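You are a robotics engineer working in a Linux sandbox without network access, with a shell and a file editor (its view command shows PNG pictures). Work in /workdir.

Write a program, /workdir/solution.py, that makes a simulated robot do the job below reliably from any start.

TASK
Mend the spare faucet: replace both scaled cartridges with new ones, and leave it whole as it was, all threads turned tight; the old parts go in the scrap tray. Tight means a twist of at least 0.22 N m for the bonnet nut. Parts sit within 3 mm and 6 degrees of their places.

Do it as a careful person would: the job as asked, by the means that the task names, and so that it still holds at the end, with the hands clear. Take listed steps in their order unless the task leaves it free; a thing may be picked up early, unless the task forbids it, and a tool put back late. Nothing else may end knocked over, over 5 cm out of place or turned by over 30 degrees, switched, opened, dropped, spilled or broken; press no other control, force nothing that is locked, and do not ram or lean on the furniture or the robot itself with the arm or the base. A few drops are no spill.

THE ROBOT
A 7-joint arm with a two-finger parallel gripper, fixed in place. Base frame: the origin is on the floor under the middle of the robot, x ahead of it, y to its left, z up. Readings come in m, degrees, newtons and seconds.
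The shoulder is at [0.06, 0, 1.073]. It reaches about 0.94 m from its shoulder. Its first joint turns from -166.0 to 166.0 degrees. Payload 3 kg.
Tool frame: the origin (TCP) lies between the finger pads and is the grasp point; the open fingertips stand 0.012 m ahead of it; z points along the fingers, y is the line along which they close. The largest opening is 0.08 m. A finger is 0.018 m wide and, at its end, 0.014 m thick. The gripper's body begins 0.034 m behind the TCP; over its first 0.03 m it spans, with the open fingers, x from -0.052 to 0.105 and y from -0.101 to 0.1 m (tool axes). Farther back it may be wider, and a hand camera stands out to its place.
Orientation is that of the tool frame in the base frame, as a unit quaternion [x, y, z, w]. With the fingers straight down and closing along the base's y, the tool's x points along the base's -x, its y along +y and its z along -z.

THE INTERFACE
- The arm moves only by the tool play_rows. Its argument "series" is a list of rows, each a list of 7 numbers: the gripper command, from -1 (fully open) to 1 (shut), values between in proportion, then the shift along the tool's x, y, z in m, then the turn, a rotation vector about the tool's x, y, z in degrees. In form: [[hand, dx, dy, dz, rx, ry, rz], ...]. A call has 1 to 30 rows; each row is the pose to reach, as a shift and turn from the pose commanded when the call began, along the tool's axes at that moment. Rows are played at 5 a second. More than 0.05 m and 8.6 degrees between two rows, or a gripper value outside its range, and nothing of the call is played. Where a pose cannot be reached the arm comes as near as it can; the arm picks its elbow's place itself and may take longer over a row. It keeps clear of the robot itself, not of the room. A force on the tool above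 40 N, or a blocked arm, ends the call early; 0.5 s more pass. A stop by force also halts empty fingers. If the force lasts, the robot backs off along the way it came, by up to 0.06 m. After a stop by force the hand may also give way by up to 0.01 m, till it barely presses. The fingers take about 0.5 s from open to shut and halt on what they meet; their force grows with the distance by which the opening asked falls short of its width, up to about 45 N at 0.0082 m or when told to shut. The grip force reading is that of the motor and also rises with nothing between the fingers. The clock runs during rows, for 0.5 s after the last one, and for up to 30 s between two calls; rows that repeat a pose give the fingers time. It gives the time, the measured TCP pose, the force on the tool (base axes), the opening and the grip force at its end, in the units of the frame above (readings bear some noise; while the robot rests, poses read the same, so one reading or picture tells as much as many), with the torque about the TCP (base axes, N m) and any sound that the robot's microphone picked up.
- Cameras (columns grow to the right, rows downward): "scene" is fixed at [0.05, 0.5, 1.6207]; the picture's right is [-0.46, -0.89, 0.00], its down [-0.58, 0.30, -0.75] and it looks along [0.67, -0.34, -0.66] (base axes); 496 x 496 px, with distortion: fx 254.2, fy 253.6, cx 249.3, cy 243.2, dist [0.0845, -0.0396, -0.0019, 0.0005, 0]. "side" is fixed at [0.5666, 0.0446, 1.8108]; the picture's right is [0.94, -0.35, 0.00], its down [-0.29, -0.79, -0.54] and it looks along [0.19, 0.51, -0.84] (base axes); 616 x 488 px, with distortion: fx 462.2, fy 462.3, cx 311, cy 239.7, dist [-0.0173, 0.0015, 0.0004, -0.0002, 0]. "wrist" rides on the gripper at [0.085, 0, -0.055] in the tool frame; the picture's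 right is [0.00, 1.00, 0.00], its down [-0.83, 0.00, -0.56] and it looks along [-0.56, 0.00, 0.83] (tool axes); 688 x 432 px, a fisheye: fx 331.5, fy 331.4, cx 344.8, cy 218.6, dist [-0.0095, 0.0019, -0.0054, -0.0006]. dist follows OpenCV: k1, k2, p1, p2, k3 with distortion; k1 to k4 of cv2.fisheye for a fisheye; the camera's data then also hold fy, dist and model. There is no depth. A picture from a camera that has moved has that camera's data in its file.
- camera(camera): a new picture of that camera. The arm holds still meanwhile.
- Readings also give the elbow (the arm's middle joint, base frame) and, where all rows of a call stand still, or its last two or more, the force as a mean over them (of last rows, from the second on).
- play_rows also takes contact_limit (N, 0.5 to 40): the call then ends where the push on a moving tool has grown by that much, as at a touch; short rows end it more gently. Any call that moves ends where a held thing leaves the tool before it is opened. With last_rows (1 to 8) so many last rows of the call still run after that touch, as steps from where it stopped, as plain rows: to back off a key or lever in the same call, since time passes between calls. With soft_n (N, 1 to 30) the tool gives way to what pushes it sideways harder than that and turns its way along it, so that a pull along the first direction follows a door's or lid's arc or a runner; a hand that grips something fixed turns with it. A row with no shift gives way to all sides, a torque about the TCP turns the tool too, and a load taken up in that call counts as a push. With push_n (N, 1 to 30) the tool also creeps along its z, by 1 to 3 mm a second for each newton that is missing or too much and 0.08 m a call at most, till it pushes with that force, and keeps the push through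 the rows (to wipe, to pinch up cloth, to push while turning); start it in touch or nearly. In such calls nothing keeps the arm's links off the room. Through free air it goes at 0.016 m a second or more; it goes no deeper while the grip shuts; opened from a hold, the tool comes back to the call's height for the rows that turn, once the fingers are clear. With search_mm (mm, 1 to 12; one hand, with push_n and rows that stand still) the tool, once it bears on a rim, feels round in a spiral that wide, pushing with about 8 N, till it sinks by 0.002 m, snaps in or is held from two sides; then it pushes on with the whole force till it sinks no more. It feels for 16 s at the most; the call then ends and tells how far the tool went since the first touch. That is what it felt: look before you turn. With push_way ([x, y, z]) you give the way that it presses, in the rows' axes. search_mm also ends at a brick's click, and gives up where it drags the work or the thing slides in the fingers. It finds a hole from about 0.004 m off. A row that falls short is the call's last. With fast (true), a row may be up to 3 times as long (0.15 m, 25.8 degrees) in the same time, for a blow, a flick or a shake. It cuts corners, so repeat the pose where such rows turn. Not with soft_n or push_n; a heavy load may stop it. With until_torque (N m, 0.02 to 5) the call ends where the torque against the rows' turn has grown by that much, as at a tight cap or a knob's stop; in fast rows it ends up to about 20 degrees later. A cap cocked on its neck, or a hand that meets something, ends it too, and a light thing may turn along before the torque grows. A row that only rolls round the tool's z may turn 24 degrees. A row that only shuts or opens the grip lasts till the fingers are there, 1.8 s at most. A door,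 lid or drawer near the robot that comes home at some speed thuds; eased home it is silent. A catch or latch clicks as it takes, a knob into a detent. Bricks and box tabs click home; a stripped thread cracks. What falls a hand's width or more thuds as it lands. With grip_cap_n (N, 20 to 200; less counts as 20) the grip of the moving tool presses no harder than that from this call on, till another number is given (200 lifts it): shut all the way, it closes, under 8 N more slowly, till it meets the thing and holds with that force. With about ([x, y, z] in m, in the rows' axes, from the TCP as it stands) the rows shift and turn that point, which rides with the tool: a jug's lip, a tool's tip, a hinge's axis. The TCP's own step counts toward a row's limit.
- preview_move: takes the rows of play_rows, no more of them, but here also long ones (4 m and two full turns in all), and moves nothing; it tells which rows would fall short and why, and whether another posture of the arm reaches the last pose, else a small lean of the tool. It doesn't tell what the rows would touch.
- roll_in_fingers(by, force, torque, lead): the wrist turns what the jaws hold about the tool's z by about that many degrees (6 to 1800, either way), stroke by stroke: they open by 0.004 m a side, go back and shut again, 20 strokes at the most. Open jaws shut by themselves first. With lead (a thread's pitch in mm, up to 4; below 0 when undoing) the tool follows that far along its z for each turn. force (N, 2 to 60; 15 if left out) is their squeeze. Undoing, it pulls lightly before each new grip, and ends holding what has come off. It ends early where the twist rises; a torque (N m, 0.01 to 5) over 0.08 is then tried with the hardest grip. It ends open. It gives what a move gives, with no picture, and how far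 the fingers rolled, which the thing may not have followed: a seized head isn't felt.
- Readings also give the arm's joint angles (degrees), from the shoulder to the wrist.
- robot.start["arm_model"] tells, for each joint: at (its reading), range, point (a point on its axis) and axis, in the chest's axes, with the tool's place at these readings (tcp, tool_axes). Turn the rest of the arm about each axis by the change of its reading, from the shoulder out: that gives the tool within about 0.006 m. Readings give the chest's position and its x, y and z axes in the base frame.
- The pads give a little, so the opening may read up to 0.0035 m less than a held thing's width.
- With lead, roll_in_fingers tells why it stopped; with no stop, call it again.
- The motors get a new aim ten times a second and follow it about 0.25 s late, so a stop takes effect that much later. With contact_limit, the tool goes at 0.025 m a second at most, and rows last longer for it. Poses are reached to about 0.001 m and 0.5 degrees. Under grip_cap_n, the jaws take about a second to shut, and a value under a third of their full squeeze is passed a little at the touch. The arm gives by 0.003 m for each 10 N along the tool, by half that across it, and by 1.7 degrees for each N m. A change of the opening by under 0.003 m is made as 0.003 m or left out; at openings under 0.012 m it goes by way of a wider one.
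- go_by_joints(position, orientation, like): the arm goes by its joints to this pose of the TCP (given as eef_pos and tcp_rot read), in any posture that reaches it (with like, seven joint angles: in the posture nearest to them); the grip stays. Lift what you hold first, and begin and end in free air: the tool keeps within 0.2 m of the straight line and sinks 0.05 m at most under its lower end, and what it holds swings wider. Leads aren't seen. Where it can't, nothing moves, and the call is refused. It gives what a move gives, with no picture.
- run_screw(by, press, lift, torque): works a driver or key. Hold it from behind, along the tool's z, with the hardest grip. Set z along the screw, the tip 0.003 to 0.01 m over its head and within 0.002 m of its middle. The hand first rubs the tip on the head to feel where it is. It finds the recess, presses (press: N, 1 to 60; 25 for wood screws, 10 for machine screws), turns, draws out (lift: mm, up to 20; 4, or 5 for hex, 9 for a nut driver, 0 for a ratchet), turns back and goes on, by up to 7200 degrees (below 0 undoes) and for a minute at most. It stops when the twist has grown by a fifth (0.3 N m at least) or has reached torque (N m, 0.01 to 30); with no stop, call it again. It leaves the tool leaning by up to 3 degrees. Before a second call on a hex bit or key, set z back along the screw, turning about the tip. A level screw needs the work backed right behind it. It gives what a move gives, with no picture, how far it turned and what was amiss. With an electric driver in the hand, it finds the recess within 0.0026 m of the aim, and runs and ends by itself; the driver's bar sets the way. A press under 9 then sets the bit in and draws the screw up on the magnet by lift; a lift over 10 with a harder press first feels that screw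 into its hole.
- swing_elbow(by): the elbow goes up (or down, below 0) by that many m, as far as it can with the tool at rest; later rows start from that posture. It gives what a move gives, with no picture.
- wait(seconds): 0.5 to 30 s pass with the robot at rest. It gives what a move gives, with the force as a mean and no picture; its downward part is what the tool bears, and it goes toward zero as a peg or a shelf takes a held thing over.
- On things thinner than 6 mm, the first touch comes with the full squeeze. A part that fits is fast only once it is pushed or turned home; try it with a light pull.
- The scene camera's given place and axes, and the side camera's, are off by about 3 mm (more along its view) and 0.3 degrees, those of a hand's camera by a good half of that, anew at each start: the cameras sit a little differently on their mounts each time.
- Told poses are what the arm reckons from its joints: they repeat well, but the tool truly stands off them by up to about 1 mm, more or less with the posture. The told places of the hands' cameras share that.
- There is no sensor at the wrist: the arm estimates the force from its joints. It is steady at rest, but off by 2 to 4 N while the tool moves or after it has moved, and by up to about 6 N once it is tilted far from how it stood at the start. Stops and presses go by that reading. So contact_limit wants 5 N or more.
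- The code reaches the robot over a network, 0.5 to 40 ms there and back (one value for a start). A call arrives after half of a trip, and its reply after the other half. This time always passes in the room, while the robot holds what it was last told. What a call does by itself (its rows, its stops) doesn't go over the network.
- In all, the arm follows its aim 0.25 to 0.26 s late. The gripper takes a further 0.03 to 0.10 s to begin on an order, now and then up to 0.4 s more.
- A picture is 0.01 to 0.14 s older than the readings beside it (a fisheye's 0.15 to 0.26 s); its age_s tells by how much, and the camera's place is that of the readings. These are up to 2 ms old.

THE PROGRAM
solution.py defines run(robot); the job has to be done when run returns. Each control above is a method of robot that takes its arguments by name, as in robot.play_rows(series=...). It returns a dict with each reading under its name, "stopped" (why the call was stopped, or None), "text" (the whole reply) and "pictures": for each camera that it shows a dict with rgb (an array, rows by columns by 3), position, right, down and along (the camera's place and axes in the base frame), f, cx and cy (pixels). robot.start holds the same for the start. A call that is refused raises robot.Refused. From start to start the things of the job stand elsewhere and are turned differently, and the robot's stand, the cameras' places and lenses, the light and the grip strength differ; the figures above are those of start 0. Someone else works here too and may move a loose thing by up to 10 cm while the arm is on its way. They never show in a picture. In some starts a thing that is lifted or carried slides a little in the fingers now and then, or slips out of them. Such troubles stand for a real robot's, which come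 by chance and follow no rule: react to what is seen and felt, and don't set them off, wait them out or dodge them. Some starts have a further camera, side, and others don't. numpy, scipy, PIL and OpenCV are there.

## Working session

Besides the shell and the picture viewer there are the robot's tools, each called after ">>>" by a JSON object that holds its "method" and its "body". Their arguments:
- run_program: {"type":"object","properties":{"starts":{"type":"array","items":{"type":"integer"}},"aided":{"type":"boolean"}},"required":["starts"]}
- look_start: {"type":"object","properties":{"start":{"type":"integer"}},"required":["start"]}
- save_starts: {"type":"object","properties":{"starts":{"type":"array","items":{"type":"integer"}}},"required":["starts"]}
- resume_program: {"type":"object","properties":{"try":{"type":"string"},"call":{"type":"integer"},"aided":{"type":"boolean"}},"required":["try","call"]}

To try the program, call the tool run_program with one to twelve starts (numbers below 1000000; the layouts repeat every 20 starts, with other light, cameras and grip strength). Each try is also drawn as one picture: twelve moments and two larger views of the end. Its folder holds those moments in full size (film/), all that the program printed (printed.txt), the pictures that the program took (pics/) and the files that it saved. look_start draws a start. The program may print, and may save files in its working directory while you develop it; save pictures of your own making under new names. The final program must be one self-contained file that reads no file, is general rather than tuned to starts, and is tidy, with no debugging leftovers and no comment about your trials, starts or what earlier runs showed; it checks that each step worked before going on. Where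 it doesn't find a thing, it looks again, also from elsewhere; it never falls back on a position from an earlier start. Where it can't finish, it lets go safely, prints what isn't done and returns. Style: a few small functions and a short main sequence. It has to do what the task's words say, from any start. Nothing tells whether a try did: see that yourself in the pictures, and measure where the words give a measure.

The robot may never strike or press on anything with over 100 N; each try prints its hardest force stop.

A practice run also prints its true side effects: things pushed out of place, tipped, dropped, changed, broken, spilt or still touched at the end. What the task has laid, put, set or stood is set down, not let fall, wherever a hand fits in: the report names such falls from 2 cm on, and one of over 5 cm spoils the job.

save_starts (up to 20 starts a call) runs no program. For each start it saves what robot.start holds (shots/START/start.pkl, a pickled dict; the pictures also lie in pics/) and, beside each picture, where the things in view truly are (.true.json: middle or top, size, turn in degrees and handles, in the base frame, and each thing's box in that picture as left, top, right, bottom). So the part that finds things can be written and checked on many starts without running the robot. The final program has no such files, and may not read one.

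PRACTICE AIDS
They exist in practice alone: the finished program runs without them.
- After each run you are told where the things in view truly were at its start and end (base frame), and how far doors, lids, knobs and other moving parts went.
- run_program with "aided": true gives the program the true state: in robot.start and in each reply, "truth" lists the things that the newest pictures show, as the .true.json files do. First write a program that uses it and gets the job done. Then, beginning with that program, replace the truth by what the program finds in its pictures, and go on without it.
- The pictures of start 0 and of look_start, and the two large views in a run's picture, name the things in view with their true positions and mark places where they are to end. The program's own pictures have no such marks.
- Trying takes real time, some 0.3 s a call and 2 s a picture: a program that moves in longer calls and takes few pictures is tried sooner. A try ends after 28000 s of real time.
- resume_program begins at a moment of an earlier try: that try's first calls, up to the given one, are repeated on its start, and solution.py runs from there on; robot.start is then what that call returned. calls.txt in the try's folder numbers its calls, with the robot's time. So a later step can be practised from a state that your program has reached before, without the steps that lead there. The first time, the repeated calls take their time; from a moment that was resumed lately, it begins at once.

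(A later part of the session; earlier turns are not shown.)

```bash
cd /workdir && cat src/a_head.py src/b_vision.py
```

```text
"""Replace both cartridges of the spare faucet, one side after the other."""
from dataclasses import dataclass, replace
from functools import cached_property, partial

import cv2
import numpy as np
from scipy.optimize import least_squares
from scipy.spatial import cKDTree
from scipy.spatial.transform import Rotation

UP = np.array([0.0, 0.0, 1.0])
MM = 0.001

# Colours as (log red/green, log blue/green) with the spread allowed on each.
RED, BLUE = (1.25, -0.28, 0.55, 0.3), (-0.45, 0.42, 0.35, 0.28)
BRASS, GREEN = (0.36, -1.0, 0.2, 0.5), (-0.1, -0.28, 0.14, 0.2)
ORANGE, PALE_ORANGE = (0.73, -0.85, 0.33, 0.6), (0.65, -0.65, 0.33, 0.6)


class Trouble(Exception):
    """A step did not work out."""


def unit(v):
    return v / (np.linalg.norm(v, axis=-1, keepdims=True) + 1e-12)


def square_to(v, axis):
    """The direction nearest to v that is square to an axis."""
    return unit(v - (v * axis).sum(-1, keepdims=True) * axis)


def pointing(heading, tilt):
    """The direction that leans from straight up toward a heading."""
    heading, tilt = np.broadcast_arrays(np.radians(heading), np.radians(tilt))
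    return np.stack([np.sin(tilt) * np.cos(heading), np.sin(tilt) * np.sin(heading), np.cos(tilt)], -1)


def in_batches(function, rows, size=2000):
    return np.concatenate([function(some) for some in np.array_split(rows, len(rows) // size + 1)])


def grid(*axes):
    return np.stack(np.meshgrid(*axes, indexing="ij"), -1).reshape(-1, len(axes))


def span(half, step):
    n = int(np.ceil(half / step - 1e-6))
    return np.arange(-n, n + 1) * step


# ---------------------------------------------------------------- the parts

@dataclass(frozen=True)
class Shape:
    """A turned part. Lengths are in mm, heights from its lower end.

    Its pose is the place that it rests on (x, y, z), the heading of its top, and its tilt.
    """
    name: str
    drums: tuple        # (radius, low, high) of each cylinder
    holes: tuple        # (radius, height, facing up or down) of rims that show from one end only
    tint: tuple
    core: tuple         # (radius, height) of rings that lie in the tinted stuff
    grip: float         # where the fingers take it
    width: float        # how wide it is there
    seat: float         # its height above the counter when it is fitted
    match: float = 0.33     # how well its edges have to show

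    @property
    def length(self):
        return max(high for _, _, high in self.drums) * MM

    @property
    def radius(self):
        return max(r for r, _, _ in self.drums) * MM

    @property
    def slender(self):
        return self.length > 4 * self.radius

    @property
    def kernel(self):
        """A standing shape that lies inside this one, whichever way that rests."""
        half = min(self.radius, self.length / 2) / MM
        return replace(self, drums=((half, 0, 2 * half),), core=((0.7 * half, half), (0.3 * half, half)))

    def rise(self, tilt):
        """How high its middle is above what it rests on."""
        rims = [(0, 0), *[(r, z) for r, z, _ in self.holes], *[(r, z) for r, *ends in self.drums for z in ends]]
        cos, sin = np.cos(np.radians(tilt)), np.abs(np.sin(np.radians(tilt)))
        return np.max([cos * (self.length / 2 - z * MM) + sin * r * MM for r, z in rims], 0)

    def drift(self, tilt, tip):
        """How far it shifts as it tips into a tilt."""
        return -self.rise(tilt) * np.tan(np.radians(tip))

    def placed(self, poses):
        """Its lower end and its axis at each pose."""
        axes = pointing(poses[..., 3], poses[..., 4])
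        return poses[..., :3] + self.rise(poses[..., 4:]) * UP - axes * self.length / 2, axes

    @cached_property
    def edges(self):
        """Radius, height, angle, facing and kind (0 rim, 1 hole, 2 flank) of edge points."""
        def ring(r, z, face, kind):
            return [(r * MM, z * MM, a, face, kind) for a in np.linspace(-np.pi, np.pi, int(8 + 1.3 * r), False)]
        points = [p for r, z, face in self.holes for p in ring(r, z, face, 1)]
        for r, low, high in self.drums:
            points += ring(r, low, -1, 0) + ring(r, high, 1, 0)
            points += [(r * MM, z * MM, side, 0, 2) for z in np.arange(low + 2, high, 4.0) for side in (-1, 1)]
        return np.array(points, np.float32).T


STEM = ((6, 36, 43.75), (4, 44, 68.5))
OLD = Shape("scaled cartridge", ((9, 4, 36), *STEM), (), GREEN, ((4, 10), (4, 24), (1, 56)), 57, 8, 46, 0.19)
NEW = replace(OLD, name="new cartridge", tint=BRASS, drums=(*OLD.drums, (9, 20.6, 21.4), (7, 0, 0.2)))
IN_HOLDER = replace(NEW, drums=((13.25, 2, 18), (9, 23, 36), *STEM), holes=((10.5, 18, 1),), core=((4, 30), (1, 56)))
BOSS = Shape("valve body", ((13.55, 13, 24.25),), ((10.5, 24, 1),), BRASS, ((12, 24),), 0, 0, 46, 0.19)
NUT = Shape("bonnet nut", ((17.8, 0, 27),), ((6.6, 27, 1), (14, 0, -1)), BRASS, ((13, 26), (13, 12)), 26, 35, 58)
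SLEEVE = Shape("sleeve", ((23.75, 0, 44),), ((6.2, 44, 1), (21, 0, -1)), None, ((15, 12), (15, 40)), 42, 47.5, 46)
KNOB = Shape("knob", ((21.9, 10, 28), (19.3, 30.5, 31.8)), ((5.5, 0, -1), (11, 0, -1), (11, 10, -1)),
             None, ((11, 32),), 24, 43.5, 91, 0.25)
TRIM = Shape("knob and sleeve", ((23.75, 1.5, 46.5), (22, 54.75, 74.5), (19.5, 76.2, 76.8)), ((21, 0, -1),),
             None, ((11, 77),), 47.5, 47, 46)
KNOBS, TRIMS = ([replace(shape, name=f"{side} {shape.name}", tint=tint) for side, tint in (("cold", BLUE), ("hot", RED))]
                for shape in (KNOB, TRIM))
GLASS_BOWL = Shape("glass bowl", ((64, 0, 52),), (), None, (), 0, 0, 0)       # with a margin
GLASS_FOOT = replace(GLASS_BOWL, drums=((47.5, 12, 13),))      # all that shows of it
KNOB_SPACING = 0.150
KNOB_HEIGHT = 0.034
HOLDER_FLOOR, TRAY_FLOOR = 0.006, 0.004
BOARD_TOP, DECK_TOP = 0.030, 0.046
PITCH = 0.002 / 360     # of the nut's thread, for each degree
THREAD = 1080           # degrees from its start to its end
FULL_TWIST = 0.4        # N m; tight is 0.22, and the reading is rough


# ------------------------------------------------------------------- seeing

class View:
    """A picture with its lens, corrected by the camera's mounting error."""

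    def __init__(self, picture, mount=np.zeros(6)):
        self.picture = picture
        self.rgb = np.asarray(picture["rgb"], np.uint8)
        self.fisheye = picture.get("model") == "fisheye"
        self.dist = np.array(picture.get("dist", np.zeros(5)), float)
        self.focal = np.array([picture["f"], picture.get("fy", picture["f"])])
        self.centre = np.array([picture["cx"], picture["cy"]])
        self.remount(mount)

    def remount(self, mount):
        axes = np.array([self.picture[k] for k in ("right", "down", "along")], float)
        self.eye = self.picture["position"] + mount[:3] @ axes
        self.axes = Rotation.from_rotvec(mount[3:]).as_matrix() @ axes

    def project(self, points):
        q = (points - self.eye.astype(points.dtype)) @ self.axes.T.astype(points.dtype)
        x, y, z, k = q[..., 0], q[..., 1], q[..., 2], self.dist.tolist()
        r = np.hypot(x, y) + 1e-9
        t = np.minimum(np.arctan2(r, z), 1.5 if self.fisheye else 1.0)
        t = t if self.fisheye else np.tan(t)
        t2 = t * t
        bend = k[0] + t2 * (k[1] + t2 * (k[2] + t2 * k[3] if self.fisheye else k[4]))
        s = t * (1 + t2 * bend) / r
        return np.stack([x * s, y * s], -1) * self.focal.astype(s.dtype) + self.centre.astype(s.dtype)

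    def rays(self, pixels):
        lens = np.array([[self.focal[0], 0, self.centre[0]], [0, self.focal[1], self.centre[1]], [0, 0, 1]])
        undo = cv2.fisheye.undistortPoints if self.fisheye else cv2.undistortPoints
        flat = undo(np.array(pixels, float).reshape(-1, 1, 2), lens, self.dist)[:, 0]
        return np.c_[flat, np.ones(len(flat))] @ self.axes

    def read(self, image, pixels):
        return cv2.remap(image, pixels.astype(np.float32), None, cv2.INTER_LINEAR)

    def grey(self):
        return self.rgb.mean(2, np.float32)

    @cached_property
    def smooth(self):
        return cv2.GaussianBlur(self.rgb, (0, 0), 0.8)

    @cached_property
    def chroma(self):
        image = cv2.GaussianBlur(np.float32(self.rgb), (0, 0), 0.8)
        return np.log((image[..., ::2] + 2) / (image[..., 1:2] + 2))

    @cached_property
    def sharp(self):
        """Edges as doubled directions, about 1 long on any clear edge."""
        image = cv2.GaussianBlur(np.sqrt(np.float32(self.rgb) / 255 + 0.02), (0, 0), 0.9)
        gx, gy = cv2.Sobel(image, -1, 1, 0) / 8, cv2.Sobel(image, -1, 0, 1) / 8
        xx, yy, xy = (gx * gx).sum(2), (gy * gy).sum(2), (gx * gy).sum(2)
        scale = 2 * cv2.GaussianBlur(xx + yy, (0, 0), 3) + 0.012 ** 2
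        return np.dstack([xx - yy, 2 * xy]) / scale[..., None]

    @cached_property
    def soft(self):
        return 2 * cv2.GaussianBlur(self.sharp, (0, 0), 2.0)


def has_tint(chroma, tint):
    return np.hypot(*np.moveaxis((chroma - tint[:2]) / tint[2:], -1, 0)) < 1


def outline(shape, view, poses):
    """Pixels, directions and visibility of a shape's edge points at many poses."""
    r, z, angle, face, kind = shape.edges
    ends, axes = (v[:, None].astype(np.float32) for v in shape.placed(poses))
    to_eye = view.eye.astype(np.float32) - ends
    near = square_to(to_eye, axes)
    side, away, above = np.cross(axes, near), (to_eye * near).sum(-1), (to_eye * axes).sum(-1)
    angle = np.where(kind == 2, angle * np.arccos(r / np.maximum(away, r)), angle)
    cos, sin = np.cos(angle)[..., None], np.sin(angle)[..., None]
    points = ends + z[:, None] * axes + r[:, None] * (cos * near + sin * side)
    along = np.where((kind == 2)[:, None], axes, cos * side - sin * near)
    pixels = view.project(points)
    seen = (face * (above - z) > 0) | ((kind != 1) & (away * cos[..., 0] > 0.99 * r))
    return pixels, unit(view.project(points + 0.0005 * along) - pixels), seen


def agreement(view, pixels, way, soft=False):
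    """About 1 where the picture has an edge that runs the given way, else 0 or less."""
    edge = view.read(view.soft if soft else view.sharp, pixels)
    return edge[..., 0] * (way[..., 1] ** 2 - way[..., 0] ** 2) - 2 * edge[..., 1] * way[..., 0] * way[..., 1]


def better_half(scores):
    """The mean over the better half of the views: the others may have the thing hidden."""
    return np.sort(scores, 0)[len(scores) // 2:].mean(0)


def edge_match(shape, views, poses, soft=False):
    """How well the pictures' edges follow the shape at each pose: about 0 for none, 1 for all."""
    def score(view, some):
        pixels, way, seen = outline(shape, view, some)
        return (agreement(view, pixels, way, soft) * seen).sum(1) / seen.sum(1)
    return better_half([in_batches(partial(score, view), poses) for view in views])


def read_core(shape, view, image, poses):
    """What an image shows at points inside the shape, at each pose."""
    def read(some):
        ends, axes = shape.placed(some)
        side = pointing(some[:, 3] + 90, 90)
        points = [ends + MM * (z * axes + r * (np.cos(a) * side + np.sin(a) * np.cross(axes, side)))
                  for r, z in shape.core for a in np.arange(6) * np.pi / 3]
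        return view.read(image, view.project(np.stack(points, 1)))
    return in_batches(read, poses)


def tint_match(shape, views, poses):
    """The share of the shape that shows its colour, at each pose."""
    return better_half([has_tint(read_core(shape, view, view.chroma, poses), shape.tint).mean(1) for view in views])


def lacks_cap(shape, views, pose):
    """Whether the pictures that face a knob's top miss its coloured cap."""
    facing = [view for view in views if unit(view.eye - pose[:3] - shape.length * UP) @ pointing(*pose[3:]) > 0.4]
    return shape in (*KNOBS, *TRIMS) and bool(facing) and tint_match(shape, facing, pose[None])[0] < 0.25


def novelty(shape, views, earlier, poses):
    """The share of the shape that looks different from earlier pictures, at each pose."""
    def shades(view):
        return np.log(np.float32(read_core(shape, view, view.smooth, poses)) + 25)
    changes = (shades(now) - shades(then) for now, then in zip(views, earlier))
    return better_half([(np.abs(change).max(2) > 0.13).mean(1) for change in changes])


def blobs(view, tint):
    """Rays through the patches of one colour."""
    mask = has_tint(view.chroma, tint) & (view.rgb.max(2) > 35)
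    _, _, stats, middles = cv2.connectedComponentsWithStats(mask.astype(np.uint8))
    middles = middles[1:][stats[1:, cv2.CC_STAT_AREA] > 12]
    return view.rays(middles) if len(middles) else []


def upright(places):
    return np.concatenate([places, 0 * places[..., :2]], -1)


def find_knobs(views):
    """The feet of the cold and the hot knob: a blue and a red cap, level and rightly spaced."""
    pairs = []
    for view in views:
        for blue in blobs(view, BLUE):
            for red in blobs(view, RED):
                rays = np.array([blue / -blue[2], red / -red[2]])
                feet = view.eye + rays * KNOB_SPACING / np.linalg.norm(rays[0] - rays[1]) - KNOB.length * UP
                if max(blue[2], red[2]) < 0 and slack(upright(feet)).min() > -0.1 and feet[:, 2].min() > 0.7:
                    pairs.append(feet)
    if not pairs:
        return None, 0
    shifts = grid(span(0.009, 0.003), span(0.009, 0.003), [0.0])
    scores = np.zeros((len(views), 2, len(pairs)))
    for v, view in enumerate(views):
        for k, knob in enumerate(KNOBS):
            poses = upright((np.array(pairs)[:, k, None] + shifts).reshape(-1, 3))
            match = tint_match(knob, [view], poses) * edge_match(knob, [view], poses, soft=True)
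            scores[v, k] = match.reshape(len(pairs), -1).max(1)
    total = scores.sum(0).min(0)
    return pairs[total.argmax()], total.max()


def climb(score, start, steps, rounds=40):
    """The nearby maximum of a score that takes many points at once."""
    moves = grid(*[[0, -step, step] if step else [0] for step in steps])
    best = np.array(start, float)
    for scale in (1, 0.5, 0.25, 0.125):
        for _ in range(rounds):
            scores = score(best + moves * scale)
            best = best + moves[scores.argmax()] * scale
            if scores.argmax() == 0:
                break
    return best, scores.max()


def fit(shape, views, pose, reach):
    """The pose near a given one, and at its height, at which a shape matches best; and how well."""
    lying, score = pose[4] % 180 > 0, partial(edge_match, shape, views)
    poses = pose + grid(span(reach, 0.001), span(reach, 0.001), [0], span(24 * lying, 8), [0])
    return climb(score, poses[score(poses).argmax()], [0.0005, 0.0005, 0, 2 * lying, 0])


def likeliest(poses, likely, least, most):
    """At most so many of the poses that are likely enough, and at least one."""
    return poses[np.argsort(-likely)[:np.clip((likely > least).sum(), 1, most)]]


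def search(score, poses, likely=1.0, play=0.0):
    """The best matches among the likely ones of many poses, as (pose, match); heights may be off by some play."""
    likely = np.broadcast_to(likely, len(poses))
    poses, likely, found = poses[likely > 0.4], likely[likely > 0.4], []
    scores = score(poses, soft=True) * likely if len(poses) else []
    while len(poses) and len(found) < 5:
        best = poses[scores.argmax()]
        found.append(climb(score, best, [0.002, 0.002, play, 6 * (best[4] % 180 > 0), 0], 3))
        apart = np.linalg.norm((poses - best) / [0.02, 0.02, 0.02, 60, 60], axis=1) > 1
        poses, scores = poses[apart], scores[apart]
    return found


def calibrate(views, feet, rise=None):
    """The wrist camera's mounting error and both knobs' feet, from how the knobs look in many views."""
    sights = []
    for view in views:
        for k, foot in enumerate(feet):
            seen, match = fit(KNOBS[k], [view], upright(foot), 0.012)
            if match > 0.3 and tint_match(KNOBS[k], [view], seen[None])[0] > 0.6:
                sights.append((view, k, view.project(seen[:3] + 0.031 * UP)))
    if len(sights) < 8:
        raise Trouble("the knobs do not show in enough pictures")

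    def errors(x):
        for view in views:
            view.remount(x[:6])
        caps = np.c_[x[6:10].reshape(2, 2), [x[10] + 0.031] * 2]
        known = 0 if rise is None else (x[10] - rise) / 0.0001
        return np.r_[np.concatenate([view.project(caps[k]) - pixel for view, k, pixel in sights]) / 0.5,
                     x[:3] / 0.003, x[3:6] / 0.003, known]
    x = least_squares(errors, np.r_[np.zeros(6), feet[:, :2].ravel(), feet[0, 2]], loss="soft_l1", x_scale=0.001).x
    errors(x)
    return x[:6], np.c_[x[6:10].reshape(2, 2), [x[10]] * 2]
```

```bash
cd /workdir && cat src/c_arm.py src/d_stereo.py src/e_chart.py
```

```text
# ------------------------------------------------------------------ the arm

SHOULDER = np.array([0.06, 0.0, 1.073])
UPPER_ARM, FOREARM = 0.3266, 0.3928
FINGERTIP = 0.012
GIVE = 0.0004       # of the arm, for each newton
RISE = np.array([0.0, 0.0, 1.0, 0.0, 0.0])


def hand_axes(yaw, lean=0.0):
    """The tool's axes as columns. A positive lean raises the camera's side."""
    x, z = -pointing(yaw, lean + 90), -pointing(yaw, lean)
    return np.stack([x, np.cross(z, x), z], -1)


def bearing(at):
    return np.degrees(np.arctan2(at[..., 1], at[..., 0] - SHOULDER[0]))


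def wrist(pose):
    """The wrist's place and the forearm's direction from it, with the elbow up."""
    fingers = hand_axes(pose[..., 3], pose[..., 4])[..., 2]
    joint = flange = pose[..., :3] - 0.207 * fingers
    for _ in range(3):
        far = np.linalg.norm(SHOULDER - joint, axis=-1, keepdims=True)
        back = (SHOULDER - joint) / far
        rise = 0.21 + np.arccos(np.clip((far ** 2 + FOREARM ** 2 - UPPER_ARM ** 2) / (2 * FOREARM * far), -1, 1))
        back = np.cos(rise) * back + np.sin(rise) * square_to(UP, back)
        joint = flange + 0.088 * square_to(back, fingers)
    return joint, back


def slack(pose):
    """How much farther the arm could stretch at this pose."""
    return UPPER_ARM + FOREARM - 0.004 - np.linalg.norm(wrist(pose)[0] - SHOULDER, axis=-1)


def supple(pose):
    """Whether the wrist's joints allow this pose."""
    forearm = (hand_axes(pose[..., 3], pose[..., 4]) * wrist(pose)[1][..., None]).sum(-2)
    twist = (np.degrees(np.arctan2(forearm[..., 1], forearm[..., 0])) + 135) % 360 - 135
    return (np.abs(twist - 45) < 143) & (np.abs(pose[..., 3] - bearing(pose) - twist) < 85) & (forearm[..., 2] > -0.94)


def reachable(pose):
    return (slack(pose) > 0) & supple(pose)


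def within_reach(pose):
    """The pose (x, y, z, yaw, lean), drawn in toward the shoulder as far as the arm needs."""
    pose = np.array(pose, float)
    while slack(pose) < 0:
        pose[:3] += 0.001 * square_to(SHOULDER - pose[:3], UP)
    return pose


class Arm:
    """Moves of the hand to poses (x, y, z, yaw, lean), reckoned from its measured pose."""

    def __init__(self, robot):
        self.robot = robot
        self.opening = 0.08
        self.mount = np.zeros(6)
        self.note(robot.start)

    def note(self, reply):
        self.reply = reply
        self.at = np.array(reply["eef_pos"], float)
        self.axes = Rotation.from_quat(reply["tcp_rot"]).as_matrix()
        self.width = reply["grip_width"]
        self.lean = np.degrees(np.arctan2(self.axes[2, 0], -self.axes[2, 2]))
        lowest = bearing(self.at) - reply["joint angles"][6] - 180
        self.yaw = lowest + (np.degrees(np.arctan2(-self.axes[0, 1], self.axes[1, 1])) - lowest) % 360
        self.pose = np.r_[self.at, self.yaw, self.lean]

    def play(self, rows, **options):
        """Play rows of an opening, a shift and a turn; tells whether the call was stopped."""
        series = [[float(np.clip(1 - row[0] / 0.04, -1, 1)), *map(float, row[1:])] for row in rows]
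        self.opening = rows[-1][0]
        self.note(self.robot.play_rows(series=series, **options))
        if "left the tool" in self.reply["text"]:
            raise Trouble("the part slipped out of the fingers")
        return bool(self.reply["stopped"])

    def row(self, pose):
        turn = Rotation.from_matrix(self.axes.T @ hand_axes(*pose[3:]))
        return np.r_[self.opening, (pose[:3] - self.at) @ self.axes, turn.as_rotvec(degrees=True)]

    def go(self, *path, step=0.03, **options):
        """Follow straight lines through poses; tells whether a touch ended the move."""
        poses = []
        for start, end in zip((self.pose, *path), path):
            count = max(np.linalg.norm((end - start)[:3]) / step, np.linalg.norm((end - start)[3:]) / 7.5)
            if count > 0.02 or end is path[-1]:
                poses += [*map(within_reach, np.linspace(start, end, int(count) + 2)[1:])]
                poses += [poses[-1]] * (1 if end is path[-1] else 2)
        return any(self.play([*map(self.row, poses[i:i + 22])], **options) for i in range(0, len(poses), 22))

    def move(self, *path, **options):
        """A move through free air, which has to arrive."""
        for rest in (path, path[-1:]):
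            if self.go(*rest, **options):
                break
            if np.linalg.norm(self.at - within_reach(path[-1])[:3]) < 0.004:
                return
        raise Trouble("the hand was held up on its way")

    def settle(self, pose):
        """Go to a pose close by, exactly."""
        for _ in range(2):
            if (np.abs(self.pose - within_reach(pose)) > [0.0004, 0.0004, 0.003, 2, 0.8]).any():
                self.go(pose, contact_limit=12)

    def sink_to(self, pose, force):
        """Go down to a pose right below, or until the hand bears with a force; gives how far it is off."""
        self.go(np.r_[pose[:2], max(self.at[2] - 0.004, pose[2]), pose[3:]], pose, step=0.003, contact_limit=force)
        return np.abs(self.at - pose[:3]).max()

    def press(self, depth, force):
        """Go straight down by a depth, or until the hand bears with a force, and let the arm come to rest."""
        depths = np.linspace(0, depth + force * GIVE, 26)[1:]
        self.play([self.row(self.pose - depth * RISE) for depth in depths], contact_limit=force)
        self.grip(self.opening)

    def feel_in(self):
        """Feel round in a small spiral under a light push, until what is held sinks."""
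        self.play([[self.opening, 0, 0, 0, 0, 0, 0]] * 2, push_n=7, search_mm=3)

    def grip(self, opening):
        self.play([[opening, 0, 0, 0, 0, 0, 0]])

    def roll(self, angle, sink=0.0, step=22, **options):
        """Turn about the fingers' axis, clockwise from above, going down meanwhile."""
        return self.play([[self.opening, 0, 0, share * sink, 0, 0, share * angle] for share in shares(angle, step)], **options)

    def regrip(self, angle, sink=0.0):
        """Let go, turn about the fingers' axis, and shut again."""
        turn = [[self.width + 0.009, 0, 0, share * sink, 0, 0, share * angle] for share in (0, *shares(angle, 22), 1)]
        self.play([*turn, [0, *turn[-1][1:]]])

    def look(self, camera="wrist"):
        picture = self.robot.camera(camera=camera)["pictures"][camera]
        return View(picture, self.mount) if camera == "wrist" else View(picture)


def shares(angle, step):
    return [*np.linspace(0, 1, int(abs(angle) / step) + 2)[1:], 1]


def past_the_hand(view, points):
    """Whether the wrist camera sees these points, clear of the open fingers and the picture's border."""
    x, y, z = np.moveaxis((points - view.eye) @ view.axes.T, -1, 0)
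    between = (np.abs(x) < 0.2 * z) & (y < 0.5 * z) | (np.abs(x) > 1.1 * z) & (y < 0.45 * z)
    return ((y < 0.25 * z) | between) & (y > -0.72 * z) & (np.hypot(x, y) < 1.55 * z)


def texture_from_above(view, slopes):
    """The picture's fine texture as a camera looking straight down would see it, and where it is valid."""
    points = view.eye + np.dstack([slopes, -np.ones(slopes.shape[:2])])
    grey = np.log(view.read(view.grey(), view.project(points)) + 8)
    fine = cv2.GaussianBlur(grey, (0, 0), 0.8) - cv2.GaussianBlur(grey, (0, 0), 2.5)
    valid = cv2.erode(past_the_hand(view, points).astype(np.float32), np.ones((7, 7)))
    return np.dstack([valid * fine / np.sqrt(cv2.GaussianBlur(fine ** 2, (0, 0), 2.5) + 0.008 ** 2), valid])


def surface_points(views, focal=160):
    """Points on the things in view, by stereo between pictures taken side by side at one height."""
    us, vs = np.arange(-0.4, 1.8, 1 / focal), span(1.6, 1 / focal)
    slopes = grid(us, vs).reshape(len(us), len(vs), 2)
    textures = [texture_from_above(view, slopes) for view in views]
    clouds = []
    for view, texture in zip(views, textures):
        others = np.argsort([np.linalg.norm(other.eye - view.eye) for other in views])[1:5]
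        best, depth = np.zeros((2, len(us), len(vs)), np.float32)
        for nearness in np.arange(0.7, 9, 0.05):
            total = 0
            for k in others:
                shift = (views[k].eye - view.eye) * nearness * focal
                total = total + cv2.warpAffine(textures[k], np.array([[1, 0, shift[1]], [0, 1, shift[0]]]), best.shape[::-1])
            alike = cv2.GaussianBlur(texture[..., 0] * total[..., 0] / np.maximum(total[..., 1], 1.9), (0, 0), 2.5)
            depth[alike > best] = 1 / nearness
            best = np.maximum(best, alike)
        sure = (best > 0.4) & (np.abs(texture[..., 0]) > 0.4)
        clouds.append(view.eye + np.c_[slopes[sure], -np.ones(sure.sum())] * depth[sure][:, None])
    points = np.vstack(clouds)
    votes = sum(cKDTree(cloud).query(points, distance_upper_bound=0.004)[0] < 1 for cloud in clouds)
    return points[votes >= 3]


# ------------------------------------------------- the counter, seen from above

CELL = 0.0025
XS, YS = np.arange(0, 1.15, CELL), np.arange(-1.1, 1.1, CELL)
PLACES = grid(XS, YS).reshape(len(XS), len(YS), 2).astype(np.float32)


def cells(points):
    return (np.clip(np.rint(points[..., 0] / CELL), 0, len(XS) - 1).astype(int),
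            np.clip(np.rint((points[..., 1] - YS[0]) / CELL), 0, len(YS) - 1).astype(int))


def disc(radius):
    steps = span(radius, CELL)
    return (np.hypot(steps, steps[:, None]) <= radius + CELL / 2).astype(np.uint8)


def depth_inside(mask):
    return cv2.distanceTransform(mask.astype(np.uint8), cv2.DIST_L2, 5) * CELL


def relief(bars):
    """A height chart of bars with round ends, each given as its two ends, its radius and its top."""
    chart = np.zeros(PLACES.shape[:2], np.float32)
    for start, end, radius, top in sorted(bars, key=lambda bar: bar[3]):
        start, end = [tuple(map(int, cells(p)[::-1])) for p in (start, end)]
        cv2.line(chart, start, end, float(top), int(round(2 * radius / CELL)))
    return chart


def level_view(view, height):
    """The picture laid on the chart at one height, as grey and chroma; nan where it shows nothing."""
    points = np.dstack([PLACES, np.full(PLACES.shape[:2], height, np.float32)])
    layers = view.read(np.dstack([np.log(view.grey() + 2), view.chroma]), view.project(points))
    return np.where(past_the_hand(view, points)[..., None], layers, np.nan)


def clutter_chart(points, floor):
    """The heights of what stands on the counter, without specks and thin streaks."""
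    chart = np.zeros(PLACES.shape[:2], np.float32)
    np.maximum.at(chart, cells(points), points[:, 2] - floor)
    chart = cv2.morphologyEx(cv2.medianBlur(chart, 5), cv2.MORPH_OPEN, disc(0.005))
    for height, least in ((0.14, 100), (0.05, 45)):
        _, labels, stats, _ = cv2.connectedComponentsWithStats((chart > height).astype(np.uint8))
        chart = np.where((stats[:, cv2.CC_STAT_AREA] < least)[labels], np.minimum(chart, height / 2), chart)
    return np.maximum(chart, 0.013) * (chart > 0.006)       # stereo makes low rims look lower still


class Panel:
    """The instruction board: a thin sheet that leans back over a narrower stand."""
    LENGTH, DEPTH, INSET = 0.315, 0.175, 0.045

    def __init__(self, points, views, beside, floor):
        """Fit a plane to the points, and its near edge to the pictures."""
        corners = np.random.default_rng(0).choice(points, (200, 3))
        normals = unit(np.cross(corners[:, 1] - corners[:, 0], corners[:, 2] - corners[:, 0]))
        flat = (np.abs(points @ normals.T - (corners[:, 0] * normals).sum(1)) < 0.004) & normals.any(1)
        points = points[flat[:, flat.sum(0).argmax()]]
        middle = points.mean(0)
        normal = np.linalg.svd(points - middle, full_matrices=False)[2][2]
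        normal, across = normal * np.sign(normal[2]), unit(np.cross(UP, normal))
        across, up = across * np.sign(across @ (middle - beside)), square_to(UP, normal)
        corner = middle + across * np.percentile((points - middle) @ across, 1) - up * (middle[2] - floor) / up[2]

        def edges(shifts):
            low, high = corner + shifts[:, :2] @ [across, normal], corner + shifts[:, 2:] @ [across, normal] + 0.22 * up
            return np.linspace(low, high, 40, axis=1)

        def score(shifts):
            lines = [view.project(edges(shifts)) for view in views]
            return sum(agreement(view, line, unit(np.gradient(line, axis=1))).mean(1) for view, line in zip(views, lines))
        shifts = np.tile(grid(span(0.016, 0.001), span(0.008, 0.001)), 2)
        edge = edges(climb(score, shifts[score(shifts).argmax()], [0.001] * 4)[0][None])[0]
        self.corner, self.across, self.up = edge[0], across, square_to(edge[-1] - edge[0], across)
        self.normal = square_to(UP, self.up)

    def local(self, points):
        """How far points lie in from the edge, up along the sheet, in front of it and behind its foot."""
        axes = np.array([self.across, self.up, self.normal, square_to(self.up, UP)])
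        return np.moveaxis((points - self.corner) @ axes.T, -1, 0)

    def distance(self, points):
        inside, up, front, behind = self.local(points)
        sheet = np.sqrt(np.minimum(inside, 0) ** 2 + np.maximum(up - self.LENGTH, 0) ** 2 + front ** 2)
        return np.minimum(sheet, np.maximum.reduce([self.INSET - inside, front, behind - self.DEPTH, up - self.LENGTH]))

    def sidestep(self, points):
        """The shift away from the edge after which each set of points can rise straight up."""
        inside, up, front, behind = self.local(points)
        under = (front < 0.012) & (up < self.LENGTH + 0.012) & (behind < self.DEPTH + 0.012)
        return -np.where(under, inside + 0.012, 0).clip(0).max(-1)[..., None] * self.across


def bare_chart(views, floor, sample):
    """Where several pictures show the same plain surface as most of the sample cells."""
    votes = 0
    for view in views:
        layers = level_view(view, floor)
        known = sample & np.isfinite(layers[..., 0])
        if known.sum() > 500:
            grey, red, blue = np.moveaxis(layers - np.median(layers[known], 0), -1, 0)
            slope = np.hypot(*np.gradient(cv2.GaussianBlur(grey, (3, 3), 0)))
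            votes = votes + ((np.hypot(red, blue) < 0.11) & (np.abs(grey + 0.1) < 0.5) & (slope < 0.035))
    return votes >= 3


def tray_chart(views, floor):
    """The cells of the largest orange patch."""
    seen = sum(has_tint(level_view(view, floor + 0.012)[..., 1:], ORANGE).astype(int) for view in views)
    mask = cv2.morphologyEx((seen >= len(views) / 2).astype(np.uint8), cv2.MORPH_OPEN, disc(0.008))
    _, labels, stats, _ = cv2.connectedComponentsWithStats(mask)
    areas = np.r_[0, stats[1:, cv2.CC_STAT_AREA]] * CELL ** 2
    if areas.max() < 0.004:
        raise Trouble("the scrap tray is not to be seen")
    return cv2.morphologyEx((labels == areas.argmax()).astype(np.uint8), cv2.MORPH_CLOSE, disc(0.02)) > 0
```

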